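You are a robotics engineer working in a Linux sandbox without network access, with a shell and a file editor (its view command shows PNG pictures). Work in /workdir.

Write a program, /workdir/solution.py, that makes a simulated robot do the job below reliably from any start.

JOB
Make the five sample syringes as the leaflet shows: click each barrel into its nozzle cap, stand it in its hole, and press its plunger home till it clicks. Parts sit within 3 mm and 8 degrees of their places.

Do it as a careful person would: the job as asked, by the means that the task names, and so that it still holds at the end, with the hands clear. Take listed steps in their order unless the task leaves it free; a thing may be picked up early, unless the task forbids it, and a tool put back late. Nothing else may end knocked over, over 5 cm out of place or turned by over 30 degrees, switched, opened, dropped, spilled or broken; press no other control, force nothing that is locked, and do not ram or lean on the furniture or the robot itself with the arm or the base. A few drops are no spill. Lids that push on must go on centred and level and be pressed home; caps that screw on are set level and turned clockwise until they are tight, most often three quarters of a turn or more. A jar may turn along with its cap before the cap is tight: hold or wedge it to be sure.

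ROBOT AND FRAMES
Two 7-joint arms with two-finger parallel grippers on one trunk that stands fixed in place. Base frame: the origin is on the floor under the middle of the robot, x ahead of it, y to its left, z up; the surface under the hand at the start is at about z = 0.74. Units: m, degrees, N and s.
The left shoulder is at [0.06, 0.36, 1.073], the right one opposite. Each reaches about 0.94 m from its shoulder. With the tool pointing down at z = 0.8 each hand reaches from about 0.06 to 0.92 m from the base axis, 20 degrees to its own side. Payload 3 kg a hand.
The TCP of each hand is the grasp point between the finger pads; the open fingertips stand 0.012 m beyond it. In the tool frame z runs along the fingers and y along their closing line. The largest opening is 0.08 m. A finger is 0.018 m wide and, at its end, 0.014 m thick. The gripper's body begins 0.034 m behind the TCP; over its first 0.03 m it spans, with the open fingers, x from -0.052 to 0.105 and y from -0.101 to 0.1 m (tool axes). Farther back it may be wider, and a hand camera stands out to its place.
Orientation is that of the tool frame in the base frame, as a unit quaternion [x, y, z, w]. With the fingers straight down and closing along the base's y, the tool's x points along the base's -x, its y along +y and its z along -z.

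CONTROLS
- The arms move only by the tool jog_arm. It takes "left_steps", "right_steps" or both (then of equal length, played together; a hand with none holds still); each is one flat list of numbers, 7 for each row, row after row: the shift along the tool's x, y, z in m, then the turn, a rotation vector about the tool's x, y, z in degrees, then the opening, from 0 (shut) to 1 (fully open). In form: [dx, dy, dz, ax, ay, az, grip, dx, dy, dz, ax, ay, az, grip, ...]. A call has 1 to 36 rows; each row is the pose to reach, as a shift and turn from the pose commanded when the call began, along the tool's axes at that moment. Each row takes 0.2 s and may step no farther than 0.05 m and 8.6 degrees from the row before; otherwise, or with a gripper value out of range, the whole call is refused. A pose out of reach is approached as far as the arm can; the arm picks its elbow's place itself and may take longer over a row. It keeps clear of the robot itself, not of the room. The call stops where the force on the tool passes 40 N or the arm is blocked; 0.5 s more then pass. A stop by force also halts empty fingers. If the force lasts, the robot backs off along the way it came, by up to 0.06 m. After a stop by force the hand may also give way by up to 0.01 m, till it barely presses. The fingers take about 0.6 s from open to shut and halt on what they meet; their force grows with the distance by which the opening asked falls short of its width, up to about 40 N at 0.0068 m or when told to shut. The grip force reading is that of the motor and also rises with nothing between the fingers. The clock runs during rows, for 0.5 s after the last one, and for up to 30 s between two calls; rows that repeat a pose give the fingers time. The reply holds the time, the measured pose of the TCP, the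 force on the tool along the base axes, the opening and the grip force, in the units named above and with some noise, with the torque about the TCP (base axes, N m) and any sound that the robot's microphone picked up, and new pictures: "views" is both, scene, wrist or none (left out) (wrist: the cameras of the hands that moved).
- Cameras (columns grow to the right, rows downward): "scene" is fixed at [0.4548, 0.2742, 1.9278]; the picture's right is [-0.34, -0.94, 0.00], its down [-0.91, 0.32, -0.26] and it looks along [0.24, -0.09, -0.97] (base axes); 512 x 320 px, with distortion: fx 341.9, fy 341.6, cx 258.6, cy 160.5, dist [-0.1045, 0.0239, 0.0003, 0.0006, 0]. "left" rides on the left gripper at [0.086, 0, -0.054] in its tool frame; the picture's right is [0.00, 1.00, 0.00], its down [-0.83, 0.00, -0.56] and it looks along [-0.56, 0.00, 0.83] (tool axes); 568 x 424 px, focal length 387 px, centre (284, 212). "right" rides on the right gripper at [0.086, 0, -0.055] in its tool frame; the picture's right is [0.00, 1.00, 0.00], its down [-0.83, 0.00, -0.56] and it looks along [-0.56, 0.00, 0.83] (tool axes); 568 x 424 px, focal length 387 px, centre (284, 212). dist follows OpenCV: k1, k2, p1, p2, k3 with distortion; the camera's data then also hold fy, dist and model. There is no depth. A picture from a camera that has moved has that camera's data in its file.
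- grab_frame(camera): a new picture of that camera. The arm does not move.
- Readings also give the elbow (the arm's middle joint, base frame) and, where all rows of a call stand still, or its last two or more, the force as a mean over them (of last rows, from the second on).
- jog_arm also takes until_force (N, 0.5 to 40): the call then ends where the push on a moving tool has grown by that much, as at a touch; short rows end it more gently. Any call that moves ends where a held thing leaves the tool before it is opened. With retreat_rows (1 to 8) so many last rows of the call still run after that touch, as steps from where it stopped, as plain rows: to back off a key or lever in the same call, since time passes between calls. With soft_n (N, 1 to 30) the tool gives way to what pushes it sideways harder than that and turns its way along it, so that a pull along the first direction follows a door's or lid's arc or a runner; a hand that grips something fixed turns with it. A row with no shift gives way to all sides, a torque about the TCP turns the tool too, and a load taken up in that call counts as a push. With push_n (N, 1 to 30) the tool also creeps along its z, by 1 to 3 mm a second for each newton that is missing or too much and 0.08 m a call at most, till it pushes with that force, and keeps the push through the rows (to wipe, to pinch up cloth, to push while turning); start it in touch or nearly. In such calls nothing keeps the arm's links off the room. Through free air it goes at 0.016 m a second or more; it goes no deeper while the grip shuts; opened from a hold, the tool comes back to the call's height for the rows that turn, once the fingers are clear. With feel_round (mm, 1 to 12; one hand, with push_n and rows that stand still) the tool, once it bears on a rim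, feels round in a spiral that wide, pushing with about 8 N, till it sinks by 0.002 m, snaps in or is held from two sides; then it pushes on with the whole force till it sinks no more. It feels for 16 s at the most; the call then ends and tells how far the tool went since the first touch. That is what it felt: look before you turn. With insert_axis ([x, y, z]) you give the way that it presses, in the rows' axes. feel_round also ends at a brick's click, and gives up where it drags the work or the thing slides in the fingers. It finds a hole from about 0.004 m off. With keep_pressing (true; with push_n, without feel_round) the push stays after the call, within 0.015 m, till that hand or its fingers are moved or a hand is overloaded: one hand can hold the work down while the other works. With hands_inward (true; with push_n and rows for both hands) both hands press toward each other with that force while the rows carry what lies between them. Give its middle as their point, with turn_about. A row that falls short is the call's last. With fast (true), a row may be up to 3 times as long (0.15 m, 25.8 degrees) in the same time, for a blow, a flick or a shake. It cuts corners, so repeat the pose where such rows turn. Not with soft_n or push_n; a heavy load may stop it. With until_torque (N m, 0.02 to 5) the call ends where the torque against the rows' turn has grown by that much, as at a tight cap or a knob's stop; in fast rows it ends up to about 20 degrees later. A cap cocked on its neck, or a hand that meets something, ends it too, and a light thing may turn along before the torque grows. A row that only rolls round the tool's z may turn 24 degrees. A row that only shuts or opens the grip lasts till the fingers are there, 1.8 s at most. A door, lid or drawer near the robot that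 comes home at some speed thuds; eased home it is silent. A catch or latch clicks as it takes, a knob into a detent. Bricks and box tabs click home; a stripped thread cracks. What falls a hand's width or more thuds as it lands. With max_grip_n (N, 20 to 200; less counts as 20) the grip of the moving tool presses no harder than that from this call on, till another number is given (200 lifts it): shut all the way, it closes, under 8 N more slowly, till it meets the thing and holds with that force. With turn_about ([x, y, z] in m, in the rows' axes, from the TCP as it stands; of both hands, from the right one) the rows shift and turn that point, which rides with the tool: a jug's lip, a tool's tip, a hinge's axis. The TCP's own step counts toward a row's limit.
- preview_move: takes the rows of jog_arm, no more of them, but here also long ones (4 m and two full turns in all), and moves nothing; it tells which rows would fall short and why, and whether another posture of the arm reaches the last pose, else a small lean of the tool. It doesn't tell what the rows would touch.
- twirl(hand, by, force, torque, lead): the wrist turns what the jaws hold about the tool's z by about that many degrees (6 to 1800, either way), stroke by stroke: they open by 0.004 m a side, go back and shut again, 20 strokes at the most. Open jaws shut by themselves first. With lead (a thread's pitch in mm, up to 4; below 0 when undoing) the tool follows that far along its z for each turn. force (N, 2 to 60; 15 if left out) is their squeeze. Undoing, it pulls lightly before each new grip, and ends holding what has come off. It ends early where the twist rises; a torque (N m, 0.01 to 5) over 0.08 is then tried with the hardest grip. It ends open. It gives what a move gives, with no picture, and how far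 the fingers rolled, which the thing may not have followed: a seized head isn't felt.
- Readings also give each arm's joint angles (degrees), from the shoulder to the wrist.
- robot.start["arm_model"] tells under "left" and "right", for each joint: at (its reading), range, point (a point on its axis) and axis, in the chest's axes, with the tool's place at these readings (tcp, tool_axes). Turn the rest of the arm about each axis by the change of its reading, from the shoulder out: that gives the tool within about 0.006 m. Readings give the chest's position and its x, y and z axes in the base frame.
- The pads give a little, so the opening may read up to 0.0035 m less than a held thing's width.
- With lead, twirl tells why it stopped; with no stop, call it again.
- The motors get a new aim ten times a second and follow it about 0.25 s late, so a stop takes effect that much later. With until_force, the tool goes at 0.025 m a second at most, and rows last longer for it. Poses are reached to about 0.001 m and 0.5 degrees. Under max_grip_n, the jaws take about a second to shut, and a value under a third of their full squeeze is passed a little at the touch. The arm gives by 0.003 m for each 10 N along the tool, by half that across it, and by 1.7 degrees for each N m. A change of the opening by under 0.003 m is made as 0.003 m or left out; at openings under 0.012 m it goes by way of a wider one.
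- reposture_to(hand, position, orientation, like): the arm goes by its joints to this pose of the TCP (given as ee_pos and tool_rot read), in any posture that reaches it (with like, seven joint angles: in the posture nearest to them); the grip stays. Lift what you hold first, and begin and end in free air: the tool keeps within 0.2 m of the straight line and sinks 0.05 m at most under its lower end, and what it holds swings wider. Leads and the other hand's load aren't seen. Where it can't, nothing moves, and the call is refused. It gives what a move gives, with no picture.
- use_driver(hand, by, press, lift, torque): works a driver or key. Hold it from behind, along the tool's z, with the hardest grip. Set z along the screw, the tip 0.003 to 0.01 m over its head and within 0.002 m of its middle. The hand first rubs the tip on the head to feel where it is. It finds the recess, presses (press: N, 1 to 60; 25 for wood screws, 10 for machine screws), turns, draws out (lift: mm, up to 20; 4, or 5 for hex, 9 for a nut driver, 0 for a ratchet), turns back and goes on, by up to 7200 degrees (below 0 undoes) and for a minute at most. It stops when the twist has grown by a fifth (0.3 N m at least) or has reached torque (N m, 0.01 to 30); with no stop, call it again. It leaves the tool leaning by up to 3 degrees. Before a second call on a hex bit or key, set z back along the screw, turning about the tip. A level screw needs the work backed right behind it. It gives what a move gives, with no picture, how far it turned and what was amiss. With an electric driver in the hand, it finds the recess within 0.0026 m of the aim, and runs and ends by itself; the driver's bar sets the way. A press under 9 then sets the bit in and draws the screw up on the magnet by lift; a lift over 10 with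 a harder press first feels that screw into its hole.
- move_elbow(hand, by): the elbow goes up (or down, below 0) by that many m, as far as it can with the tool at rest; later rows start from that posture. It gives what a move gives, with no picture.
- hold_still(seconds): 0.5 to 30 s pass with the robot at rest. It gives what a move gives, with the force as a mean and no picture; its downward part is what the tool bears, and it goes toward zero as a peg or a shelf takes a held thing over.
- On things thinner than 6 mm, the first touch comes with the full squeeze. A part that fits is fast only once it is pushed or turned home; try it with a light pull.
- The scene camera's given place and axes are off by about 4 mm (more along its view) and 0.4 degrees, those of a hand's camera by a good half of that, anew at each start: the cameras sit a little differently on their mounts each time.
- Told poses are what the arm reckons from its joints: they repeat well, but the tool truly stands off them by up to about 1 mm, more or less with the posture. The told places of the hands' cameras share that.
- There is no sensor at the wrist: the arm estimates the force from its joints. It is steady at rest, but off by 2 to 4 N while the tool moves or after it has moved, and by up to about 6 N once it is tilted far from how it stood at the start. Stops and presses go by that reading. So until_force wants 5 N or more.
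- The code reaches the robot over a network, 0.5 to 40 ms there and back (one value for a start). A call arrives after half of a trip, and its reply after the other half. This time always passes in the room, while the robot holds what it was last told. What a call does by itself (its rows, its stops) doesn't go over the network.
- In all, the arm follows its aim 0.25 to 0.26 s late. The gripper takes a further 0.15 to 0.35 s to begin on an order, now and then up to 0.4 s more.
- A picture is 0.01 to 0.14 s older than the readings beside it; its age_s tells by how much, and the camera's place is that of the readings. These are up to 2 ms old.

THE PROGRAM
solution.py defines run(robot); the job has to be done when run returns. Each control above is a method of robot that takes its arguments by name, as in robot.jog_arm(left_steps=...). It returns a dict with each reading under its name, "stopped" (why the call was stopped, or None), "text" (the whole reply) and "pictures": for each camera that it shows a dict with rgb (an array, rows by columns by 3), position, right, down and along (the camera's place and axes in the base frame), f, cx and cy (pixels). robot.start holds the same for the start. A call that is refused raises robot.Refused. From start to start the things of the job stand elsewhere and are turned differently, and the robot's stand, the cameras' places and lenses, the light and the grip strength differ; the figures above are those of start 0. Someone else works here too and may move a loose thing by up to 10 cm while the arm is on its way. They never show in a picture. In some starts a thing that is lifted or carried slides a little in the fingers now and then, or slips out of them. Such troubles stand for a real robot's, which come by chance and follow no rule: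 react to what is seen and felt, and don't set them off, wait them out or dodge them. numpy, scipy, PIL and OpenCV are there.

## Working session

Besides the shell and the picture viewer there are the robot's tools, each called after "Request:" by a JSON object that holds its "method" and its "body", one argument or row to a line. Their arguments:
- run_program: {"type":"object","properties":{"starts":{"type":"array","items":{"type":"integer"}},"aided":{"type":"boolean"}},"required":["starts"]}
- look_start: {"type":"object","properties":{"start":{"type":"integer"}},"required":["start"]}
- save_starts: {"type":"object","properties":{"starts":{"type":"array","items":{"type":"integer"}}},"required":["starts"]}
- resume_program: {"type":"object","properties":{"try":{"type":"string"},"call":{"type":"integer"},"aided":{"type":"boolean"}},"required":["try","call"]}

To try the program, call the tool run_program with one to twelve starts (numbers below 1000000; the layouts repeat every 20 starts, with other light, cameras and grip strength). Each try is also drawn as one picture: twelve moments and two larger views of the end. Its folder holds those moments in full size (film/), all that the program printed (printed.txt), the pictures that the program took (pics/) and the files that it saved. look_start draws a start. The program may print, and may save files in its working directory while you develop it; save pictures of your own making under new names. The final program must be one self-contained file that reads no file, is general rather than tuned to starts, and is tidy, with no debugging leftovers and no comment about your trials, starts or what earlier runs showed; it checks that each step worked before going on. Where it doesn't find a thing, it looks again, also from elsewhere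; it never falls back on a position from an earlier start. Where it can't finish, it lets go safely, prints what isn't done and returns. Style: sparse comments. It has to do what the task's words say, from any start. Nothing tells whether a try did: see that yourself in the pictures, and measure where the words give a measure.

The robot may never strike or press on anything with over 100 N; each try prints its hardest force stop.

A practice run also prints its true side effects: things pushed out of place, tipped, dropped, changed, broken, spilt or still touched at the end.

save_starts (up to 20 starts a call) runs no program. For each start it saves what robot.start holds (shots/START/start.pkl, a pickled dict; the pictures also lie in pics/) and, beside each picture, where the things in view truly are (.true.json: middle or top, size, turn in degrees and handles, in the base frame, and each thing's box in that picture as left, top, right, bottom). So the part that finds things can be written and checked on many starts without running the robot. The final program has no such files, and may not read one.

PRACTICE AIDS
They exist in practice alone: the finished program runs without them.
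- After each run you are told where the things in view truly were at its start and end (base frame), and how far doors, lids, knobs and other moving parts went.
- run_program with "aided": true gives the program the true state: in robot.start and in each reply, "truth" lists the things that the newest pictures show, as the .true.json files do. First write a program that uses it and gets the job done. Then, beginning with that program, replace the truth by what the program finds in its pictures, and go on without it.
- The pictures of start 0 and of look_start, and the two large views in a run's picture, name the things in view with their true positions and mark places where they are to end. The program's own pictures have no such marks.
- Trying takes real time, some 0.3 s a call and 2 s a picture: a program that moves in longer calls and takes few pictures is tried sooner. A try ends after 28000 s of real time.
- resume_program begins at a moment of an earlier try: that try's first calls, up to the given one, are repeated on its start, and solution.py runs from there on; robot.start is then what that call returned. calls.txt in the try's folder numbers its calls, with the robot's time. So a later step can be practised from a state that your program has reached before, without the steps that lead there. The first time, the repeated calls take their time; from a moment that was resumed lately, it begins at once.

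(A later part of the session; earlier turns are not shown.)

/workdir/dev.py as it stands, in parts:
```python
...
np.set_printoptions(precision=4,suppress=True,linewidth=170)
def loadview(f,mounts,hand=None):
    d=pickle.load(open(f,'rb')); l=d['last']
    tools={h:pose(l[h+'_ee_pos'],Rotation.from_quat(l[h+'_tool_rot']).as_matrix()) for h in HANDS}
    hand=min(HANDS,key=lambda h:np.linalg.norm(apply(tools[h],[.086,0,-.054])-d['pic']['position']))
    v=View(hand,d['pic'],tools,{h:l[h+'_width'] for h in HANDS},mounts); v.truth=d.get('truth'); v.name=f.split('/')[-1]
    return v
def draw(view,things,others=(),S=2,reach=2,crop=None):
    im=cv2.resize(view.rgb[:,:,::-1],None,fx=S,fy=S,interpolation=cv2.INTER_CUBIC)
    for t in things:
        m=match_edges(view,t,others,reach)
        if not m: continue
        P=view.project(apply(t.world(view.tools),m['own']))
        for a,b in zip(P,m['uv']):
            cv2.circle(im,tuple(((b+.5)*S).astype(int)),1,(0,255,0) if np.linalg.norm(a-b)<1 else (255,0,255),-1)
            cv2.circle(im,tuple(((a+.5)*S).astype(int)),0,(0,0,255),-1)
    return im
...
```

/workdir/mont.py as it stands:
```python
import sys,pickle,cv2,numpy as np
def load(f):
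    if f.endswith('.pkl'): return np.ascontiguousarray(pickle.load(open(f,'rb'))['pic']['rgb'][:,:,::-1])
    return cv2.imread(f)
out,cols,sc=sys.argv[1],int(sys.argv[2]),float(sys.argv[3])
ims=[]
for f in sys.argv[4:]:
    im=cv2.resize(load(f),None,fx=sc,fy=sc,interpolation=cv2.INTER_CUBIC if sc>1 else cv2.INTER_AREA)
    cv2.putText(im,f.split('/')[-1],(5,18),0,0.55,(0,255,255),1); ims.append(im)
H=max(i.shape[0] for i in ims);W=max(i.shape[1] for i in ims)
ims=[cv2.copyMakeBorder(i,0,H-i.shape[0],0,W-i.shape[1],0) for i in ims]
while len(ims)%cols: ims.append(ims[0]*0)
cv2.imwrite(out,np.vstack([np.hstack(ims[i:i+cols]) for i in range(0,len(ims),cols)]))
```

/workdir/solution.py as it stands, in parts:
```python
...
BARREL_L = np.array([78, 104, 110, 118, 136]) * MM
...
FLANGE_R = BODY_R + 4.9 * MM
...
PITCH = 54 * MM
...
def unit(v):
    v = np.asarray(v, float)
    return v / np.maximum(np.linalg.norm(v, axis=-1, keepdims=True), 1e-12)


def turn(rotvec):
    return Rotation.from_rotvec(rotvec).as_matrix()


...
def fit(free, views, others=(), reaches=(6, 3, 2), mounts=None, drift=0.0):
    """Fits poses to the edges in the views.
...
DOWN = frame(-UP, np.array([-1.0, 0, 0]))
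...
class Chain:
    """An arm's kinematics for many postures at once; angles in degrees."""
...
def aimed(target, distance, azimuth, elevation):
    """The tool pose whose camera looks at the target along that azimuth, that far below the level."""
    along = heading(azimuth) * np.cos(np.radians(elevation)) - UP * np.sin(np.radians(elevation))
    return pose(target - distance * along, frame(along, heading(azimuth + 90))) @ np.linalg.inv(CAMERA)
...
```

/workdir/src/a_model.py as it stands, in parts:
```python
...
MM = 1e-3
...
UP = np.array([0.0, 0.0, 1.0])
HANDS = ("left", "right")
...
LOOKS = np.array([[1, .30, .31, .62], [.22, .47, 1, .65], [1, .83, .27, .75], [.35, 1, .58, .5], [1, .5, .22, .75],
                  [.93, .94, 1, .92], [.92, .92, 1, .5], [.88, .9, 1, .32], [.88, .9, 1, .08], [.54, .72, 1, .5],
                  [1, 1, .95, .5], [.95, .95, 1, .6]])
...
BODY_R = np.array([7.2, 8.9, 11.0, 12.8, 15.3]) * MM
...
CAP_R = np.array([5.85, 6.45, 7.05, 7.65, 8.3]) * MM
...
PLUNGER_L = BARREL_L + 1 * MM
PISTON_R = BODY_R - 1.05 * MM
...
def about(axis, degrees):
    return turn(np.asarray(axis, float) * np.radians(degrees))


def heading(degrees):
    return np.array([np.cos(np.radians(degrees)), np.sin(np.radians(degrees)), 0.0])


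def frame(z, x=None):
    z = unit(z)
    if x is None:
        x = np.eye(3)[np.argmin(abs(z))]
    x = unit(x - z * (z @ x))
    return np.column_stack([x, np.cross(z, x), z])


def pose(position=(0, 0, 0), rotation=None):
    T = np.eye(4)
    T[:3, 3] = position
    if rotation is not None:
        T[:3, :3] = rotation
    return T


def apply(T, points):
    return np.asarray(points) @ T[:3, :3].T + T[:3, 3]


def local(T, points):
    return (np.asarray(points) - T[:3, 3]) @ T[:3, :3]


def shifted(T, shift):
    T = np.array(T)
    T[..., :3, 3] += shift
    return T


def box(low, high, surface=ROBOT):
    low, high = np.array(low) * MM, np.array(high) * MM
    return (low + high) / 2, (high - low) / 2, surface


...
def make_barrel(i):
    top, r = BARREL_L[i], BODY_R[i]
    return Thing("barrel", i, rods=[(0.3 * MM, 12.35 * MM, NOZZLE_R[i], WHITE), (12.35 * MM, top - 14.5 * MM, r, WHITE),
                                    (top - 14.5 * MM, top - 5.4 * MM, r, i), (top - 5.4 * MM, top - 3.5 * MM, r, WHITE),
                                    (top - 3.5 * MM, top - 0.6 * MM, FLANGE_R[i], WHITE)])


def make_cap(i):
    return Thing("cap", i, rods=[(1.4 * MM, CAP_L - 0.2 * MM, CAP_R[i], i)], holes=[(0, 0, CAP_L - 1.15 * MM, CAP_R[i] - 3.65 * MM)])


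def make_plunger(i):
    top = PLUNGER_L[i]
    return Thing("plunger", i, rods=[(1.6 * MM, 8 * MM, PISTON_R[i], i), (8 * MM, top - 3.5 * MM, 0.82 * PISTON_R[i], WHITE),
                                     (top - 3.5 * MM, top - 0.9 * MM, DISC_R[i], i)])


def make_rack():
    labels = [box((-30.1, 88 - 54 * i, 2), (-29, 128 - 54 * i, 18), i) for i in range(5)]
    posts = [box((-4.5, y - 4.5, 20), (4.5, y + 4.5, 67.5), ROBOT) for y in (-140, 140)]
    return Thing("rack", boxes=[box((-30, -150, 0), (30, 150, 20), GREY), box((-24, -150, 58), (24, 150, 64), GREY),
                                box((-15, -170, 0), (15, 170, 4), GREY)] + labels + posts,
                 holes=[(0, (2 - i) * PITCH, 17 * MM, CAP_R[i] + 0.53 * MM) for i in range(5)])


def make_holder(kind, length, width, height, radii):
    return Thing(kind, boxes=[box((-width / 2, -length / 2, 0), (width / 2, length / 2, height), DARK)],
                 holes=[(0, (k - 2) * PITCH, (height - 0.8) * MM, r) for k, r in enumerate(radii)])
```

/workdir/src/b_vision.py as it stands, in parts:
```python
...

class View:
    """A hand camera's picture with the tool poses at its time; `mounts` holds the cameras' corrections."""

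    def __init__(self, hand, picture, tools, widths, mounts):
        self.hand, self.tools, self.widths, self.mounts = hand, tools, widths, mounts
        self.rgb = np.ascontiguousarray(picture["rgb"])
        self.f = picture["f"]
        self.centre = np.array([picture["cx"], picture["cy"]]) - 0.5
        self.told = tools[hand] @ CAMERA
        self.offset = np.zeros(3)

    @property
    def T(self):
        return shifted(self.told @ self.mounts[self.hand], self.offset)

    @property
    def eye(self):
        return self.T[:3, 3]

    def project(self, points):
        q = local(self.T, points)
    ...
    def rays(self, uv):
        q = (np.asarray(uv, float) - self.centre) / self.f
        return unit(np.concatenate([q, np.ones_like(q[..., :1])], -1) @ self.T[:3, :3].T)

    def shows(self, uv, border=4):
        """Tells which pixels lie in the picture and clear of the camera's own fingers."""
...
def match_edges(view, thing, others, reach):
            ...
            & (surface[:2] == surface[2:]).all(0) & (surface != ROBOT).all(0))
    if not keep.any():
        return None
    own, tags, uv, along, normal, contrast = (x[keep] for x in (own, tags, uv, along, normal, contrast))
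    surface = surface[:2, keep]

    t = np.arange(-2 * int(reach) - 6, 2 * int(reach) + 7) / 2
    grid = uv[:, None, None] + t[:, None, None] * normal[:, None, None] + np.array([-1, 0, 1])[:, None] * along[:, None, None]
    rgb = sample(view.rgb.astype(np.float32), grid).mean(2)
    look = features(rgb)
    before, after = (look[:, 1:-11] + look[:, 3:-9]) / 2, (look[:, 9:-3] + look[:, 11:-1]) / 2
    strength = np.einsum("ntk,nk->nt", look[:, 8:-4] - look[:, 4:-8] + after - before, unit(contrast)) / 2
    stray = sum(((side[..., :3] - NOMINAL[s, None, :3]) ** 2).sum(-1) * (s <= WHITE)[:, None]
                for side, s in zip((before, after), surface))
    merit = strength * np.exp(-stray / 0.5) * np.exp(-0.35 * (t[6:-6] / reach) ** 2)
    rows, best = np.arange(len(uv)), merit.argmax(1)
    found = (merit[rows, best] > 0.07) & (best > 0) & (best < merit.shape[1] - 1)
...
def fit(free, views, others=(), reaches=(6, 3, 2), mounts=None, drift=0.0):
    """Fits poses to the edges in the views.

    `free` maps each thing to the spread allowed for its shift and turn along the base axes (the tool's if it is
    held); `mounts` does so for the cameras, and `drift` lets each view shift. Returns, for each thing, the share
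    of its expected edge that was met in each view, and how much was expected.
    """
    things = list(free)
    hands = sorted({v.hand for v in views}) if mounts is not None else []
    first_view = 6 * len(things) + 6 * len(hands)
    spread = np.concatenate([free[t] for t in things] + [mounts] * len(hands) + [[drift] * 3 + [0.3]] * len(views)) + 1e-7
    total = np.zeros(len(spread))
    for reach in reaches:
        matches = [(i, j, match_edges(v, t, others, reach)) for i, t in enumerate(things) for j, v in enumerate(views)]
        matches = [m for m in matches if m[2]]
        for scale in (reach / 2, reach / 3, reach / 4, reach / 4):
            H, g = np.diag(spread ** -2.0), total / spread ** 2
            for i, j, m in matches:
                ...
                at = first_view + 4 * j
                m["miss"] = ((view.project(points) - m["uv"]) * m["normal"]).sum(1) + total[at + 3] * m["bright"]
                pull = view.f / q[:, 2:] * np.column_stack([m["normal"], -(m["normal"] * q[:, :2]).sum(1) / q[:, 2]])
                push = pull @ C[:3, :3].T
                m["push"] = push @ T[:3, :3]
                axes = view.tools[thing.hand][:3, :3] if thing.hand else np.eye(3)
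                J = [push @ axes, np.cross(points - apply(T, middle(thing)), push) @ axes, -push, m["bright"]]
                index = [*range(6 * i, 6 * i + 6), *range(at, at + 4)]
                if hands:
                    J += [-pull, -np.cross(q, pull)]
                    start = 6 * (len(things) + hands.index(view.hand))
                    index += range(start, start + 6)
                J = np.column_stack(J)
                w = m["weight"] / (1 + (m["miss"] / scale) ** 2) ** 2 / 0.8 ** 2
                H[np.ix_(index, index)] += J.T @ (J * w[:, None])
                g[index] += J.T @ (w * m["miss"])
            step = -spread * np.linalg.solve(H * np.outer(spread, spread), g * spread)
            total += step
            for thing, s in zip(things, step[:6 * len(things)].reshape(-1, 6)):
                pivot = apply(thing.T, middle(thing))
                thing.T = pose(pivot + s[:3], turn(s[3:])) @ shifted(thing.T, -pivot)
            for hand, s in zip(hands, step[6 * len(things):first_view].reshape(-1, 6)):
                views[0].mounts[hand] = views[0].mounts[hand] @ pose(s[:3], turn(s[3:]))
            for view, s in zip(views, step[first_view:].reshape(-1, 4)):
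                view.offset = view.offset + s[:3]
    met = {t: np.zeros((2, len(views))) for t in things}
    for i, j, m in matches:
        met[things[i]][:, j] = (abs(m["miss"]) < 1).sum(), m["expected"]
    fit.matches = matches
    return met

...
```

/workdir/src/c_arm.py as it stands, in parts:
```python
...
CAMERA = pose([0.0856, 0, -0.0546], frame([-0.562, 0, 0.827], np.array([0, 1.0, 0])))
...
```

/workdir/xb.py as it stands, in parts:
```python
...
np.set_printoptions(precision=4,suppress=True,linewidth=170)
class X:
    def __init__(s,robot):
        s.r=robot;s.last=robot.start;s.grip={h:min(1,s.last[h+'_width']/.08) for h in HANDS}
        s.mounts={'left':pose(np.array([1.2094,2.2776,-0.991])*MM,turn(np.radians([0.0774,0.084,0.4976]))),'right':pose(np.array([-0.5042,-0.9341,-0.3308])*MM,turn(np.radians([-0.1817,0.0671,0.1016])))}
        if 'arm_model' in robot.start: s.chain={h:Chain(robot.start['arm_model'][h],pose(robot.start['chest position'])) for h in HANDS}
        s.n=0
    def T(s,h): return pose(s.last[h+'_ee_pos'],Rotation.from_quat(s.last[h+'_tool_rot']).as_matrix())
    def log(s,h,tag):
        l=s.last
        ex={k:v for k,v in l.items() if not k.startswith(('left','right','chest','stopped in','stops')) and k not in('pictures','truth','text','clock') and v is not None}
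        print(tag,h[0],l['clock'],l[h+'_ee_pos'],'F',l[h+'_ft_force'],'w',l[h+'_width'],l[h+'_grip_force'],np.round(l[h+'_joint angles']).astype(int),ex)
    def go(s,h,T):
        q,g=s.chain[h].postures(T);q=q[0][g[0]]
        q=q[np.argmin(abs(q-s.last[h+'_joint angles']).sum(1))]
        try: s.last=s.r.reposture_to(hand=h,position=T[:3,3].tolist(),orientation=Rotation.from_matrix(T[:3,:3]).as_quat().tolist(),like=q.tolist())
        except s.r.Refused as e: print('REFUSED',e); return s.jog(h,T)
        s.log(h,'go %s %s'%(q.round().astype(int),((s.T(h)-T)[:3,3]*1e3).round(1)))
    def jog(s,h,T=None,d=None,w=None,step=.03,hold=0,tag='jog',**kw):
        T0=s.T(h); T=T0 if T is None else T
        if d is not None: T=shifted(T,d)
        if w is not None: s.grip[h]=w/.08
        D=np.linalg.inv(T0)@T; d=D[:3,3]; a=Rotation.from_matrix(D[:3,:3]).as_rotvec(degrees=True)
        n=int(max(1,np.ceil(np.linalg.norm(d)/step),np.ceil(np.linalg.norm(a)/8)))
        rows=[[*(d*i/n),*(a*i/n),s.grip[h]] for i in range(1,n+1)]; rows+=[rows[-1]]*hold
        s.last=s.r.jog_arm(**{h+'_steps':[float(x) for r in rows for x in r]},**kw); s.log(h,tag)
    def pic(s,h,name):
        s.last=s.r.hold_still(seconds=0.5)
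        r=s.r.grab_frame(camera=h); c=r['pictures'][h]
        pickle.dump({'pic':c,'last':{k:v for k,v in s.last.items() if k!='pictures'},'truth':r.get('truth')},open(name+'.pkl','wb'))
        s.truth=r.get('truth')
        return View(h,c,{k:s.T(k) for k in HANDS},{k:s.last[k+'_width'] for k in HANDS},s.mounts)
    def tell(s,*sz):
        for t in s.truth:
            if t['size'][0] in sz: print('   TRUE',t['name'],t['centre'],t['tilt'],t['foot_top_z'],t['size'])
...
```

View /workdir/view/m.png

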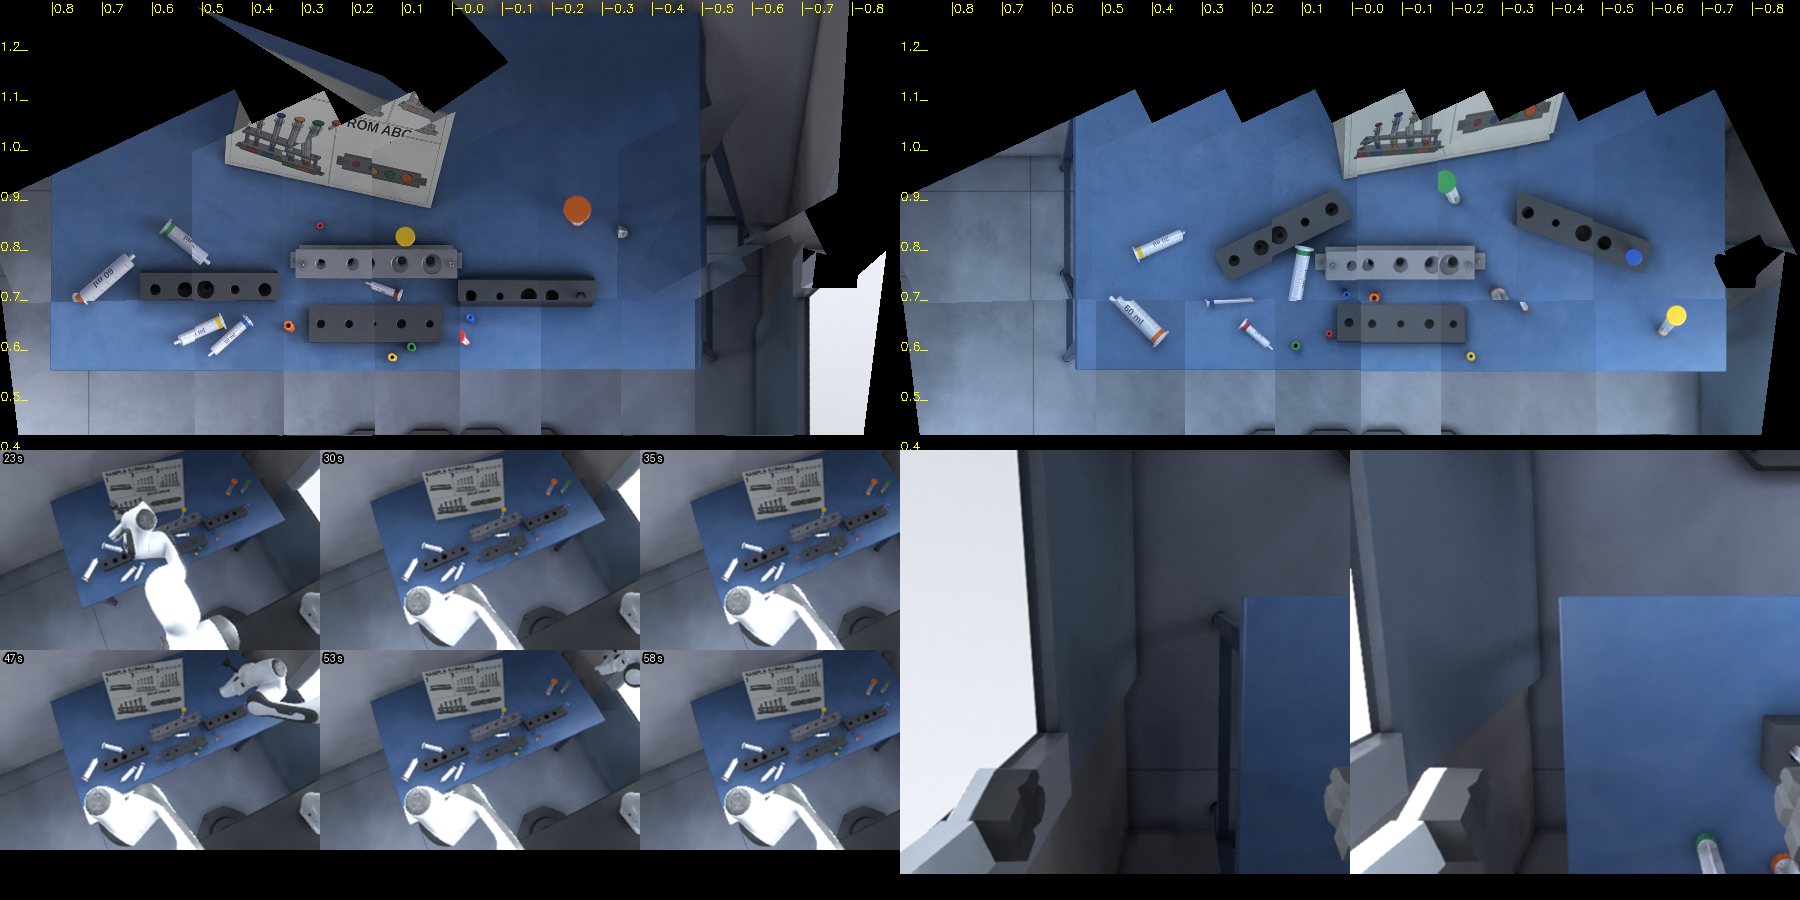

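```bash
cd /workdir
cat > t1.py <<'E'
from dev import *
m={h:np.eye(4) for h in HANDS}
np.set_printoptions(precision=2)
for d in sorted(glob.glob('runs/00[78]*')):
    V=[loadview(f'{d}/s{n:02d}.pkl',m) for n in range(16)]
    o=[]
    for W in(V[:8],V[8:]):
        G=[];Tb=[]
        for v in W:
            a=np.vstack([v.rgb[335:385,75:125].reshape(-1,3),v.rgb[335:385,445:495].reshape(-1,3)]).astype(float); a=a[(a.max(1)<245)&(a.min(1)>15)]
            g=a.sum(0); G.append(g/g[1])
            t=v.rgb[100:300,100:460].reshape(-1,3)+1.; t=np.median(t/t[:,1:2],0); Tb.append(t)
        G=np.array(G); g=np.median(G,0); o+=[g[[0,2]],G.std(0)[[0,2]],(np.median(Tb,0)/g)[[0,2]],'|']
    print(d[9:],*o)
E
python t1.py
```

```text
start0 [1.01 1.01] [0.   0.01] [0.78 1.33] | [1.02 1.03] [0.   0.02] [0.77 1.32] |
start1 [0.97 1.02] [0.   0.01] [0.79 1.29] | [0.94 1.07] [0.   0.01] [0.78 1.3 ] |
start2 [0.99 1.04] [0. 0.] [0.77 1.32] | [0.99 1.05] [0.01 0.01] [0.78 1.32] |
start3 [0.97 1.1 ] [0.01 0.01] [0.79 1.32] | [1.03 1.07] [0.01 0.  ] [0.78 1.32] |
start11 [0.96 1.04] [0.   0.01] [0.77 1.32] | [1.43 0.85] [0.03 0.01] [0.75 1.36] |
start13 [0.97 1.07] [0.   0.01] [0.78 1.32] | [0.95 1.09] [0.   0.01] [0.78 1.32] |
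start14 [1.06 1.  ] [0.01 0.01] [0.82 1.26] | [1.   1.04] [0.01 0.02] [0.81 1.26] |
start15 [0.87 1.13] [0.01 0.01] [0.8  1.27] | [0.91 1.1 ] [0. 0.] [0.79 1.29] |
start16 [1.   1.03] [0.   0.01] [0.76 1.35] | [1.01 1.05] [0.   0.02] [0.77 1.36] |
start18 [0.96 1.07] [0.   0.01] [0.79 1.28] | [0.99 1.06] [0.   0.01] [0.78 1.26] |
start19 [1.02 0.99] [0.01 0.01] [0.78 1.32] | [0.96 1.04] [0. 0.] [0.79 1.3 ] |
start4 [0.94 1.21] [0.   0.01] [0.8  1.26] | [0.97 1.08] [0. 0.] [0.8  1.26] |
start6 [0.97 1.06] [0.   0.01] [0.77 1.34] | [0.97 1.08] [0.   0.02] [0.76 1.36] |
start7 [0.92 1.12] [0.   0.01] [0.8  1.27] | [0.97 1.09] [0.   0.01] [0.78 1.28] |
```

```bash
cd /workdir; python - <<'E'
s=open('src/b_vision.py').read()
a=s.index('class View:'); b=s.index('    @property\n    def T(self)')
s=s[:a]+'''class Camera:
    """A hand camera: its place in the tool frame, refined as it works, and its white balance from the open pads."""

    def __init__(self, hand, picture):
        self.hand, self.mount = hand, CAMERA.copy()
        pads = picture["rgb"][335:385, np.r_[75:125, 445:495]].reshape(-1, 3)
        cast = pads[pads.max(1) < 245].sum(0) + 1.0
        self.gain = cast.max() / cast


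class View:
    """A hand camera's picture with the tool poses and finger openings at its time."""

    def __init__(self, camera, picture, tools, widths):
        self.camera, self.hand, self.tools, self.widths = camera, camera.hand, dict(tools), dict(widths)
        self.rgb = np.minimum(picture["rgb"] * camera.gain, 255).astype(np.float32)
        self.f = picture["f"]
        self.centre = np.array([picture["cx"], picture["cy"]]) - 0.5
        self.offset = np.zeros(3)

'''+s[b:]
s=s.replace("shifted(self.told @ self.mounts[self.hand], self.offset)","shifted(self.tools[self.hand] @ self.camera.mount, self.offset)")
s=s.replace("view.rgb.astype(np.float32)","view.rgb")
s=s.replace("hands = sorted({v.hand for v in views}) if mounts is not None else []","cameras = list({v.hand: v.camera for v in views}.values()) if mounts is not None else []")
s=s.replace("len(hands)","len(cameras)").replace("if hands:","if cameras:").replace("hands.index(view.hand)","cameras.index(view.camera)")
s=s.replace('''for hand, s in zip(hands, step''','''for camera, s in zip(cameras, step''').replace("views[0].mounts[hand] = views[0].mounts[hand] @","camera.mount = camera.mount @")
open('src/b_vision.py','w').write(s)
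s=open('src/c_arm.py').read()
l=[x for x in s.split('\n') if x.startswith(('DOWN','CAMERA'))]
for x in l: s=s.replace(x+'\n','')
open('src/c_arm.py','w').write('\n\n'+s.lstrip('\n'))
s=open('src/a_model.py').read()
s=s.replace('def box(low','\n'.join(l)+'\n\n\ndef box(low').replace("[.54, .72, 1, .5]","[.57, .75, 1, .5]")
s+='''

def make_holders():
    return [make_holder("cap holder", 260, 70, 18, CAP_R[[1, 4, 0, 2, 3]] + 0.7 * MM),
            make_holder("barrel holder", 270, 60, 36, BODY_R[[2, 0, 4, 3, 1]] + 0.9 * MM),
            make_holder("plunger holder", 270, 60, 34, PISTON_R[[1, 3, 4, 0, 2]] + 0.8 * MM)]
'''
open('src/a_model.py','w').write(s)
s=open('dev.py').read()
a=s.index('def loadview'); b=s.index('def draw')
s=s[:a]+'''def cams(s):
    st=pickle.load(open(f'/workdir/shots/{s}/start.pkl','rb')); return {h:Camera(h,st['pictures'][h]) for h in HANDS}
def loadview(f,cameras):
    d=pickle.load(open(f,'rb')); l=d['last']
    tools={h:pose(l[h+'_ee_pos'],Rotation.from_quat(l[h+'_tool_rot']).as_matrix()) for h in HANDS}
    hand=min(HANDS,key=lambda h:np.linalg.norm(apply(tools[h],[.086,0,-.054])-d['pic']['position']))
    v=View(cameras[hand],d['pic'],tools,{h:l[h+'_width'] for h in HANDS}); v.truth=d.get('truth'); v.name=f.split('/')[-1]
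    return v
SURVEYS={int(d.split('start')[1]):d for d in glob.glob('/workdir/runs/00[78]_*')}
def survey(s):
    c=cams(s); return [loadview(f'{SURVEYS[s]}/s{n:02d}.pkl',c) for n in range(16)]
NAMES=['five','ten','twenty','thirty','sixty']
def true_things(L):
    out={}
    for t in L:
        c=np.array(t['centre']); n=t['name']; tl=np.radians(t['tilt']); d=heading(t['yaw']+90)*np.sin(tl)+UP*np.cos(tl)
        if n=='plunger': th=make_plunger(np.argmin(abs(PLUNGER_L-t['size'][2])))
        elif n=='nozzle cap': th=make_cap([12,13,14,16,17].index(round(t['size'][0]*1e3)))
        elif 'millil' in n: th=make_barrel(NAMES.index(n.split()[0]))
        else:
            th=[h for h in make_holders() if h.kind==n][0]; th.T=pose([*c[:2],.74],about(UP,t['yaw']+90)); out[n]=th
            if 'cap' in n: r=make_rack(); r.T=pose([c[0]+.13,c[1],.74]); out['rack']=r
            continue
        th.T=pose(c-d*t['size'][2]/2,frame(d)); out[str(th)]=th
    return out
'''+s[b:].replace("view.rgb[:,:,::-1]","view.rgb[:,:,::-1].astype(np.uint8)")
open('dev.py','w').write(s)
E
cat > t1.py <<'E'
from dev import *
np.set_printoptions(precision=2)
S={}
for s in sorted(SURVEYS):
    V=survey(s); TH=list(true_things([t for v in V for t in v.truth]).values())
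    if len(TH)<19: print(s,len(TH))
    for v in V[:15]:
        uv=np.dstack(np.meshgrid(np.arange(0,568,2),np.arange(0,424,2))).astype(float)
        R=v.rays(uv.reshape(-1,2)); d,o,sf=cast(TH,v.tools,v.eye,R); P=(v.eye+R*d[:,None]).reshape(212,284,3); sf=sf.reshape(212,284); o=o.reshape(212,284)
        rack=[t for t in TH if t.kind=='rack'][0]; p=local(rack.T,P); ok=v.shows(uv)&(p[...,0]>-.2)&(p[...,0]<.1)&(abs(p[...,1])<.63)
        hsv=cv2.cvtColor(cv2.GaussianBlur(v.rgb,(0,0),.7)/255,cv2.COLOR_RGB2HSV)[::2,::2].copy()
        tb=((abs(hsv[...,0]-218)<14)&(hsv[...,1]>.27)&(hsv[...,1]<.6)).astype(np.float32)
        ref=cv2.GaussianBlur(hsv*tb[...,None],(0,0),20)/(cv2.GaussianBlur(tb,(0,0),20)[...,None]+1e-6)
        F=np.dstack([(hsv[...,0]+40)%360-40,hsv[...,1],hsv[...,1]-ref[...,1],hsv[...,2]/(ref[...,2]+1e-6),hsv[...,1]*hsv[...,2]/(ref[...,1]*ref[...,2]+1e-6)])
        for k in range(10):
            m=cv2.erode(((sf==k)&ok&((k>4)|(o!=TH.index(rack)))).astype(np.uint8),np.ones((4,4)))>0
            S.setdefault(k,[]).append(F[m][::1 if k<5 else 20])
for k in S:
    a=np.vstack(S[k])
    if len(a): print(k,len(a),*np.percentile(a,[2,10,50,90,98] if k!=9 else [.5,10,50,90,99.9],axis=0).T)
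E
python t1.py
```

```text
Traceback (most recent call last):
  File "/workdir/t1.py", line 5, in <module>
    V=survey(s); TH=list(true_things([t for v in V for t in v.truth]).values())
                         ~~~~~~~~~~~^^^^^^^^^^^^^^^^^^^^^^^^^^^^^^^^^
  File "/workdir/dev.py", line 24, in true_things
    th=[h for h in make_holders() if h.kind==n][0]; th.T=pose([*c[:2],.74],about(UP,t['yaw']+90)); out[n]=th
       ~~~~~~~~~~~~~~~~~~~~~~~~~~~~~~~~~~~~~~~~^^^
IndexError: list index out of range
```

```bash
cd /workdir; python - <<'E'
from dev import *
for s in sorted(SURVEYS):
    print(s,{str((t['name'],t['centre'],t['size'],t['yaw'],t['tilt'])) for v in survey(s) for t in v.truth if not any(k in t['name'] for k in('holder','plunger','cap','barrel'))})
E
sed -i "s/^        else:$/        elif 'holder' not in n: continue\n        else:/" dev.py; python t1.py
```

```text
0 {"('leaflet', [1.075, -0.003, 0.873], [0.42, 0.193, 0.265], -87.0, 0)"}
1 {"('leaflet', [1.035, 0.129, 0.873], [0.42, 0.193, 0.265], -94.0, 0)"}
2 {"('leaflet', [1.034, 0.026, 0.873], [0.42, 0.193, 0.265], -102.0, 0)"}
3 {"('leaflet', [1.031, 0.184, 0.873], [0.42, 0.193, 0.265], -95.0, 0)"}
4 {"('leaflet', [1.028, 0.102, 0.873], [0.42, 0.193, 0.265], -91.0, 0)"}
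6 {"('leaflet', [0.976, 0.082, 0.873], [0.42, 0.193, 0.265], -90.0, 0)"}
7 {"('leaflet', [1.018, -0.113, 0.873], [0.42, 0.193, 0.265], -74.0, 0)"}
11 {"('leaflet', [1.007, 0.104, 0.873], [0.42, 0.193, 0.265], -76.0, 0)"}
13 {"('leaflet', [1.02, 0.226, 0.873], [0.42, 0.193, 0.265], -102.0, 0)"}
14 {"('leaflet', [1.028, 0.202, 0.873], [0.42, 0.193, 0.265], -81.0, 0)"}
15 set()
16 {"('leaflet', [1.013, -0.016, 0.873], [0.42, 0.193, 0.265], -90.0, 0)"}
18 {"('leaflet', [0.95, 0.263, 0.873], [0.42, 0.193, 0.265], -81.0, 0)"}
19 {"('leaflet', [1.037, 0.115, 0.873], [0.42, 0.193, 0.265], -79.0, 0)"}
0 3389 [-12.47  -2.76   2.07   2.88 216.46] [0.29 0.54 0.68 0.73 0.79] [-0.12  0.14  0.27  0.31  0.37] [0.63 0.91 1.47 1.74 1.82] [0.58 1.41 2.36 2.95 3.1 ]
1 5477 [214.45 217.3  220.56 222.46 223.64] [0.5  0.58 0.68 0.76 0.84] [0.1  0.19 0.26 0.31 0.44] [0.59 1.02 1.39 1.61 1.77] [1.02 1.59 2.17 2.65 2.99]
2 7973 [40.49 44.66 48.66 60.   62.35] [0.2  0.36 0.71 0.8  0.9 ] [-0.18 -0.01  0.3   0.39  0.49] [0.66 1.12 1.56 2.31 2.59] [0.57 1.16 2.65 4.08 5.37]
3 10603 [131.27 133.54 136.41 139.63 154.23] [0.38 0.47 0.57 0.64 0.83] [-0.01  0.09  0.15  0.2   0.42] [0.29 0.77 1.14 1.26 1.42] [0.48 1.02 1.53 1.73 1.87]
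4 15014 [12.62 19.31 22.79 30.22 35.91] [0.35 0.47 0.76 0.82 0.96] [-0.01  0.11  0.34  0.39  0.54] [0.61 1.26 1.66 2.1  2.49] [1.06 1.58 2.94 3.93 4.59]
5 5895 [  4.14  59.99 229.18 243.39 276.84] [0.   0.   0.05 0.11 0.32] [-0.43 -0.41 -0.35 -0.29 -0.08] [0.75 1.   1.46 1.96 2.45] [0.   0.01 0.19 0.41 0.71]
6 15849 [-28.88  34.59 241.93 283.48 310.5 ] [0.01 0.01 0.03 0.08 0.15] [-0.41 -0.4  -0.37 -0.34 -0.26] [0.64 0.83 1.15 1.43 1.57] [0.02 0.04 0.08 0.2  0.3 ]
7 40683 [208.1  217.36 225.06 237.29 257.28] [0.02 0.04 0.07 0.15 0.25] [-0.37 -0.36 -0.34 -0.26 -0.16] [0.1  0.36 0.71 0.81 0.92] [0.03 0.06 0.12 0.19 0.25]
9 163008 [211.49 213.33 215.46 217.33 229.8 ] [0.27 0.37 0.42 0.46 0.51] [-0.09 -0.02  0.    0.02  0.06] [0.65 0.89 1.02 1.07 1.54] [0.57 0.89 1.02 1.09 1.29]
```

```bash
cd /workdir; tail -22 runs/006_start0/calls.txt | tr '\n' ';'; python - <<'E'
import pickle
st=pickle.load(open('/workdir/shots/0/start.pkl','rb'))
s=open('xb.py').read()
a=s.index("        s.mounts="); b=s.index("        s.n=0")
s=s[:a]+'''        s.cam={h:Camera(h,{'rgb':np.full((424,568,3),100)}) for h in HANDS}
        s.cam['left'].mount=CAMERA@pose(np.array([.82,1.89,-.5])*MM,turn(np.radians([.048,.092,.494])));s.cam['right'].mount=CAMERA@pose(np.array([.5,-.1,-.52])*MM,turn(np.radians([-.161,.07,.1])))
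        s.chain={h:Chain(robot.start.get('arm_model',MODEL)[h],pose(robot.start['chest position'])) for h in HANDS}
'''+s[b:]
s=s.replace("return View(h,c,","return View(s.cam[h],c,").replace(",s.mounts)",")").replace("class X:","MODEL=%r\nclass X:"%st['arm_model'])
s=s.replace("np.round(l[h+'_joint angles']).astype(int),ex)","str(ex)[:70])")
open('xb.py','w').write(s)
E
cat > e5.py <<'E'
FREE=[.003]*3+[.05]*3
def show(t,met,tools=None):
    print('  FIT',t,t.T[:3,3],t.T[:3,2],(met[t][0]/np.maximum(met[t][1],1)).round(2),met[t][1])
def goal(part,tip,az):
    ax=part.T[:3,2]; A=frame(ax,np.array([0,1.,0])); R=frame(UP,heading(az+90))@A.T
    return pose(tip-R@part.T[:3,3],R)
def pinch(x,b,name,flip=1):
    i=b.size; c=apply(b.T,UP*(BARREL_L[i]-.002))
    x.go('left',aimed(c,.27,180,80)); v=x.pic('left',name+'a'); met=fit({b:[.002,.002,.0003,.005,.005,.02]},[v]); show(b,met)
    c=apply(b.T,UP*(BARREL_L[i]-.002)); n=b.T[:3,2]; up=unit(UP-n*n[2]); R=frame(-up,flip*np.cross(n,up))
    G=pose(c+up*(BODY_R[i]+.013),R); print(R[:,0])
    x.go('left',shifted(G,UP*.12)); x.jog('left',shifted(G,UP*.01),w=.014,hold=2); x.jog('left',d=-UP*.014,step=.001,until_force=5,tag='touch'); print('exp',G[2,3]-.001)
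    x.jog('left',d=UP*.0005);x.jog('left',w=0,hold=1); x.jog('left',d=UP*.08,step=.01); x.pic('left',name+'b'); x.tell(round(2*FLANGE_R[i],3))
    x.jog('left',d=-UP*.079,step=.01); x.jog('left',w=.014,hold=1); x.jog('left',d=UP*.15)
def run(robot):
    x=X(robot); i=3
    rack=make_rack(); rack.T=pose([.7802,.1001,.74])
    b=make_barrel(i); b.T=pose(apply(rack.T,[0,(2-i)*PITCH,.018]))
    p=make_plunger(i); h=make_plunger(i); n=np.array([np.sin(.7),0,np.cos(.7)]); h.T=pose(UP*.0035+n*(PLUNGER_L[i]-.022),frame(-n)); h.hand='right'
    G=goal(h,np.array([.7929,-.3632,.74]),10)
    x.go('right',shifted(G,UP*.1)); x.jog('right',G,w=.042,hold=2); x.jog('right',w=0,hold=1)
    x.jog('right',d=UP*.19); v=x.pic('right','p16');x.tell(.032); met=fit({h:FREE},[v],reaches=(12,6,3,2)); show(h,met)
    top=apply(b.T,UP*BARREL_L[i])
    x.go('right',goal(h,top+UP*.05,40)); x.jog('right',goal(h,top+UP*.015,40),hold=2)
    x.go('left',aimed(top+UP*.03,.25,-55,25)); v1=x.pic('left','p17'); v0=x.pic('right','p18')
    for vs in([v0],[v0,v1]):
        met=fit({h:FREE,b:[.001,.001,.0005,.02,.02,0]},vs,[h,b,rack],drift=.0003); show(h,met); show(b,met)
    top=apply(b.T,UP*BARREL_L[i])
    x.jog('right',goal(h,top+UP*.003,40),hold=2); x.jog('right',goal(h,top+UP*.003,40),hold=2)
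    for k,d in enumerate([3,2,2,3,5,10,15,15,15]):
        x.jog('right',d=-UP*d*MM,hold=2,step=.004,tag='push')
        if x.last['right_ft_force'][2]>25: break
    x.pic('left','p19'); x.tell(.032,.035)
    x.jog('right',w=.04,hold=2); x.jog('right',d=UP*.05); x.pic('left','p20'); x.tell(.032,.035)
    x.jog('right',w=0,hold=1); R=x.T('right')[:3,:3]; zt=[t for t in x.truth if t['size'][0]==.032][0]['foot_top_z'][1]
    x.jog('right',pose(np.array([*top[:2],zt+.006])-R@[.009,0,.012],R))
    x.jog('right',d=-UP*.05,step=.002,until_force=6,tag='touch');x.pic('left','p21'); x.tell(.032,.035)
    for k in range(10):
        x.jog('right',d=-UP*.0015,hold=2,tag='push')
        if x.last['right_ft_force'][2]>28: break
    x.jog('right',d=UP*.05); x.pic('left','p22'); x.tell(.032,.035,.016)
    x.go('right',pose([.45,-.35,1.1],DOWN))
    for i,c,a,f in((4,[.672,.616,.757],-24,1),(1,[.653,.678,.751],144,-1)):
        t=make_barrel(i);d=unit(heading(a)+UP*.005/(BARREL_L[i]-.014));t.T=pose(np.array(c)-d*BARREL_L[i]/2,frame(d)); pinch(x,t,'q%d'%i,f)
E
cat src/*.py xb.py e5.py > solution.py
```

```text
63 71.4 s reposture_to;64 72.4 s hold_still;65 72.4 s grab_frame;66 73.4 s hold_still;67 73.4 s grab_frame;68 74.6 s jog_arm;69 79.0 s jog_arm;70 80.0 s hold_still;71 80.0 s grab_frame;72 81.4 s jog_arm;73 82.7 s jog_arm;74 83.7 s hold_still;75 83.7 s grab_frame;76 86.6 s reposture_to;77 88.2 s reposture_to;78 89.8 s jog_arm;79 90.8 s hold_still;80 90.9 s grab_frame;81 92.7 s jog_arm;82 94.6 s jog_arm;83 95.6 s hold_still;84 95.6 s grab_frame;
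```

Request:
{"method": "resume_program", "body": {
  "try": "006_start0",
  "call": 76,
  "aided": true
}}

```text
start 0: the program ran to its end; ended at 191 s after 77 calls; force stops 0; side effects: none; picture: runs/009_start0/film.png
truly, at the start (base frame, m): nozzle cap middle [0.841, 0.318, 0.753], turned -96.0 degrees; nozzle cap middle [0.879, 0.041, 0.753], turned 27.0 degrees; nozzle cap middle [0.592, 0.132, 0.753], turned 88.0 degrees; nozzle cap middle [0.668, 0.371, 0.753], turned 27.0 degrees; nozzle cap middle [0.71, -0.102, 0.753], turned -105.0 degrees; five millilitre barrel middle [0.716, 0.069, 0.749], turned -3.0 degrees; plunger middle [0.715, -0.141, 0.779], turned -133.0 degrees; ten millilitre barrel middle [0.653, 0.678, 0.751], turned 54.0 degrees; plunger middle [0.812, -0.274, 0.8], turned -108.0 degrees; twenty millilitre barrel middle [0.865, 0.469, 0.753], turned -158.0 degrees; plunger middle [0.606, -0.224, 0.795], turned 99.0 degrees; thirty millilitre barrel middle [0.62, 0.473, 0.755], turned -124.0 degrees; plunger middle [0.793, -0.363, 0.799], turned -126.0 degrees; sixty millilitre barrel middle [0.672, 0.616, 0.757], turned -114.0 degrees; plunger middle [0.724, -0.016, 0.808], turned 155.0 degrees; barrel holder middle [0.73, 0.435, 0.758], turned -90.0 degrees
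truly, at the end (base frame, m): nozzle cap middle [0.879, 0.041, 0.753], turned 27.0 degrees; nozzle cap middle [0.71, -0.102, 0.753], turned -105.0 degrees; five millilitre barrel middle [0.716, 0.069, 0.749], turned -3.0 degrees; plunger middle [0.715, -0.141, 0.779], turned -133.0 degrees; ten millilitre barrel middle [0.653, 0.677, 0.751], turned 54.0 degrees; plunger middle [0.812, -0.274, 0.8], turned -108.0 degrees; twenty millilitre barrel middle [0.865, 0.469, 0.753], turned -158.0 degrees; plunger middle [0.606, -0.224, 0.795], turned 99.0 degrees; thirty millilitre barrel middle [0.78, 0.046, 0.817], turned -131.0 degrees; plunger middle [0.78, 0.046, 0.832], turned -85.0 degrees; sixty millilitre barrel middle [0.672, 0.616, 0.757], turned -114.0 degrees; plunger middle [0.724, -0.016, 0.808], turned 155.0 degrees; barrel holder middle [0.73, 0.435, 0.758], turned -90.0 degrees
6]
   TRUE thirty millilitre barrel [0.78, 0.046, 0.817] 0 [0.758, 0.876] [0.035, 0.035, 0.118]
   TRUE plunger [0.78, 0.046, 0.832] 0 [0.773, 0.892] [0.032, 0.032, 0.119]
go [  1 -29   1 143   0  66   1] [ 0.1  0.  -0.3] r 143.3 [0.4501, -0.35, 1.0997] F [0.7, -0.3, 1.2] w 0.0 30.8 {}
go [ -46   30   28  109  -10   21 -196] [ 0.2 -0.2  0.2] l 147.0 [0.7236, 0.589, 0.9409] F [-0.3, -1.1, -1.9] w 0.0417 0.0 {}
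  FIT 60 ml barrel [0.611  0.6437 0.7541] [ 0.9118 -0.4084  0.0425] [1.] [165.]
[-0.4088 -0.9126 -0.    ]
go [-19  37  -1  89   3  52  45] [-0.1  0.4 -0.3] l 154.4 [0.7319, 0.5898, 0.9078] F [-1.9, 1.6, -1.8] w 0.0417 0.1 {}
jog l 156.1 [0.7324, 0.5886, 0.7981] F [0.9, -1.3, -1.3] w 0.0137 0.0 {}
touch l 159.7 [0.7325, 0.589, 0.7874] F [1.0, -0.8, 1.3] w 0.0137 0.0 {'stopped': "stopped in row 15 (left hand): the force on the tool chan
exp 0.787089872978667
jog l 160.4 [0.7325, 0.589, 0.7874] F [0.9, -0.8, 1.2] w 0.0137 0.0 {}
jog l 161.5 [0.7325, 0.589, 0.7874] F [1.2, -0.8, 0.8] w 0.0022 40.2 {}
jog l 163.6 [0.7321, 0.5882, 0.8678] F [-0.1, 0.9, -2.7] w 0.0022 40.1 {}
   TRUE sixty millilitre barrel [0.673, 0.616, 0.838] 88 [0.815, 0.86] [0.04, 0.04, 0.136]
jog l 166.7 [0.7316, 0.5888, 0.7887] F [0.4, 0.6, -0.9] w 0.0022 40.1 {}
jog l 167.8 [0.7316, 0.5888, 0.7887] F [0.4, 0.6, -0.9] w 0.0143 0.2 {}
jog l 169.3 [0.7316, 0.5885, 0.939] F [-0.4, 0.6, -1.7] w 0.0143 0.1 {}
go [-15  21 -19 118  44  28 112] [ 0.1 -0.   0.7] l 171.6 [0.6039, 0.7073, 0.9355] F [0.6, -0.6, -2.2] w 0.0143 0.0 {}
  FIT 10 ml barrel [0.695  0.6487 0.7481] [-0.8122  0.5807  0.0559] [1.] [161.]
[-0.5817 -0.8134  0.    ]
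go [-28  30  -4 102  -1  49  24] [-0.4  0.3  0.5] l 175.4 [0.6128, 0.7075, 0.8962] F [-0.4, -0.1, -1.4] w 0.0143 0.1 {}
jog l 177.1 [0.6134, 0.7077, 0.7856] F [-2.1, -0.5, -1.6] w 0.0143 0.0 {}
touch l 180.5 [0.6135, 0.7075, 0.7749] F [-1.4, -0.1, 0.1] w 0.0143 0.1 {'stopped': "stopped in row 14 (left hand): the force on the tool chan
exp 0.7747091602580266
jog l 181.2 [0.6135, 0.7075, 0.775] F [-1.3, -0.2, -0.2] w 0.0143 0.0 {}
jog l 182.3 [0.6135, 0.7075, 0.7751] F [-1.4, 0.1, -0.4] w 0.0022 40.2 {}
jog l 184.6 [0.6133, 0.7071, 0.8554] F [-3.2, 0.3, -4.1] w 0.0022 39.8 {}
   TRUE plunger [0.606, -0.224, 0.795] 0 [0.74, 0.851] [0.028, 0.028, 0.111]
jog l 187.7 [0.6139, 0.7072, 0.7772] F [-1.6, -0.6, 2.8] w 0.0022 40.2 {}
jog l 189.0 [0.6138, 0.7072, 0.7763] F [-1.0, 0.1, -0.4] w 0.014 0.1 {}
jog l 190.7 [0.6133, 0.7068, 0.9262] F [-0.4, 2.5, -2.5] w 0.014 0.1 {}
```

```bash
cd /workdir; head -62 runs/009_start0/printed.txt | cut -c1-135 | sed 's/ {}//; s/ w 0.*[0-9]$//'; python mont.py view/m.png 4 0.8 runs/009_start0/{p16,p17,p18,p19,p21,p22,q4b,q1b}.pkl
```

```text
go [ -7  32  12 109  36   0 -46] [-0.2 -0.2 -0.3] r 88.5 [0.7905, -0.3638, 0.9394] F [-0.2, 1.0, 1.4]
jog r 90.2 [0.7909, -0.3634, 0.8401] F [-0.9, -0.4, 2.5]
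jog r 92.0 [0.7908, -0.3634, 0.8402] F [-0.9, -0.4, 2.5]
jog r 93.9 [0.7905, -0.3632, 1.0302] F [-0.7, -0.1, 1.2]
   TRUE plunger [0.792, -0.363, 0.989] 0 [0.93, 1.049] [0.032, 0.032, 0.119]
  FIT 30 ml plunger [0.0629 0.0007 0.0781] [-0.6489 -0.0131 -0.7607] [0.86] [56.]
go [ 33  38  -3  85  24  18 -30] [ 0.6 -1.3  0.1] r 97.2 [0.7782, 0.0434, 1.0263] F [-2.2, 1.1, 1.4]
jog r 99.3 [0.7767, 0.0464, 0.9914] F [-1.3, -0.2, 2.2]
go [  9  18   8 112  34  30 -66] [-0.5 -0.7 -0.2] l 101.6 [0.7079, 0.1479, 1.0084] F [-2.6, -0.2, -0.4]
  FIT 30 ml plunger [0.0628 0.0004 0.0773] [-0.644   0.0028 -0.765 ] [0.82] [57.]
  FIT 30 ml barrel [0.7801 0.046  0.7582] [0.0045 0.0085 1.    ] [1.] [10.]
  FIT 30 ml plunger [0.0628 0.0004 0.0784] [-0.6447  0.022  -0.7641] [0.84 0.66] [56. 73.]
  FIT 30 ml barrel [0.78   0.0459 0.7584] [-0.0033  0.0079  1.    ] [0.7  0.96] [ 10. 107.]
jog r 104.8 [0.7796, 0.0438, 0.9801] F [0.4, 0.0, 1.2]
jog r 105.9 [0.7788, 0.0425, 0.9793] F [0.5, 0.8, 0.4]
push r 107.0 [0.7789, 0.0424, 0.9763] F [-0.2, 0.1, 1.2]
push r 108.1 [0.779, 0.0425, 0.9749] F [-0.5, -0.1, 1.3]
push r 109.2 [0.7791, 0.0423, 0.9727] F [-1.2, -0.8, 2.1]
push r 110.3 [0.7789, 0.0426, 0.9699] F [-0.5, -0.9, 1.9]
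push r 111.6 [0.7791, 0.0424, 0.9646] F [-0.3, 0.0, 2.3]
push r 113.1 [0.7788, 0.0426, 0.9551] F [-0.1, 1.3, 4.5]
push r 114.8 [0.7788, 0.0424, 0.9398] F [-1.1, 1.5, 3.2]
push r 116.5 [0.7788, 0.0425, 0.9245] F [-1.9, 0.6, 2.0]
push r 118.2 [0.7787, 0.042, 0.9098] F [-0.6, -1.0, 2.7]
   TRUE thirty millilitre barrel [0.78, 0.045, 0.817] 1 [0.758, 0.876] [0.035, 0.035, 0.118]
   TRUE plunger [0.78, 0.044, 0.869] 1 [0.809, 0.929] [0.032, 0.032, 0.119]
jog r 120.6 [0.7786, 0.0421, 0.9098] F [-0.4, -0.8, 2.8]
jog r 121.5 [0.7793, 0.0428, 0.9589] F [-0.6, 0.3, 1.6]
   TRUE thirty millilitre barrel [0.78, 0.046, 0.817] 0 [0.758, 0.876] [0.035, 0.035, 0.118]
   TRUE plunger [0.779, 0.046, 0.834] 0 [0.774, 0.893] [0.032, 0.032, 0.119]
jog r 123.8 [0.7796, 0.043, 0.9596] F [-1.0, 0.2, 1.6]
jog r 124.7 [0.7785, 0.0453, 0.9144] F [-0.4, -0.1, 2.4]
touch r 126.5 [0.7787, 0.0453, 0.9083] F [-1.7, 0.9, 2.8] w 0.0 30.4 {'stopped': "stopped in row 7 (right hand): the force on the tool 
   TRUE thirty millilitre barrel [0.78, 0.046, 0.817] 0 [0.758, 0.876] [0.035, 0.035, 0.118]
   TRUE plunger [0.78, 0.046, 0.834] 0 [0.774, 0.893] [0.032, 0.032, 0.119]
push r 128.6 [0.779, 0.0451, 0.9083] F [-1.3, 0.5, 4.8]
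push r 129.7 [0.7788, 0.0451, 0.9082] F [-0.8, 0.2, 5.9]
push r 130.8 [0.779, 0.0451, 0.9081] F [-0.9, 0.5, 8.4]
push r 131.9 [0.7793, 0.0449, 0.9081] F [-1.3, 0.6, 10.4]
push r 133.0 [0.7793, 0.045, 0.9081] F [-1.2, 0.7, 11.2]
push r 134.1 [0.7798, 0.0452, 0.908] F [-1.3, 0.8, 13.7]
push r 135.2 [0.7793, 0.0448, 0.9079] F [-1.2, 0.6, 14.7]
push r 136.3 [0.7797, 0.0448, 0.9063] F [-1.9, 0.1, 14.6] w 0.0 30.7 {'heard': 'snap'}
push r 137.4 [0.7799, 0.0449, 0.9062] F [-1.9, -0.1, 17.4]
push r 138.5 [0.7802, 0.0451, 0.9062] F [-1.4, -0.2, 18.7]
jog r 139.4 [0.7783, 0.0451, 0.9421] F [-0.7, 2.2, 1.3]
   TRUE nozzle cap [0.78, 0.046, 0.757] 0 [0.744, 0.77] [0.016, 0.016, 0.026]
   TRUE thirty millilitre barrel [0.78, 0.046, 0.817] 0 [0.758, 0.876] [0.035, 0.035, 0.118]
   TRUE plunger [0.78, 0.046, 0.832] 0 [0.773, 0.892] [0.032, 0.032, 0.119]
go [  1 -29   1 143   0  66   1] [ 0.1  0.  -0.3] r 143.3 [0.4501, -0.35, 1.0997] F [0.7, -0.3, 1.2]
go [ -46   30   28  109  -10   21 -196] [ 0.2 -0.2  0.2] l 147.0 [0.7236, 0.589, 0.9409] F [-0.3, -1.1, -1.9]
  FIT 60 ml barrel [0.611  0.6437 0.7541] [ 0.9118 -0.4084  0.0425] [1.] [165.]
[-0.4088 -0.9126 -0.    ]
go [-19  37  -1  89   3  52  45] [-0.1  0.4 -0.3] l 154.4 [0.7319, 0.5898, 0.9078] F [-1.9, 1.6, -1.8]
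jog l 156.1 [0.7324, 0.5886, 0.7981] F [0.9, -1.3, -1.3]
touch l 159.7 [0.7325, 0.589, 0.7874] F [1.0, -0.8, 1.3] w 0.0137 0.0 {'stopped': "stopped in row 15 (left hand): the force on the tool
exp 0.787089872978667
jog l 160.4 [0.7325, 0.589, 0.7874] F [0.9, -0.8, 1.2]
jog l 161.5 [0.7325, 0.589, 0.7874] F [1.2, -0.8, 0.8]
jog l 163.6 [0.7321, 0.5882, 0.8678] F [-0.1, 0.9, -2.7]
   TRUE sixty millilitre barrel [0.673, 0.616, 0.838] 88 [0.815, 0.86] [0.04, 0.04, 0.136]
jog l 166.7 [0.7316, 0.5888, 0.7887] F [0.4, 0.6, -0.9]
```

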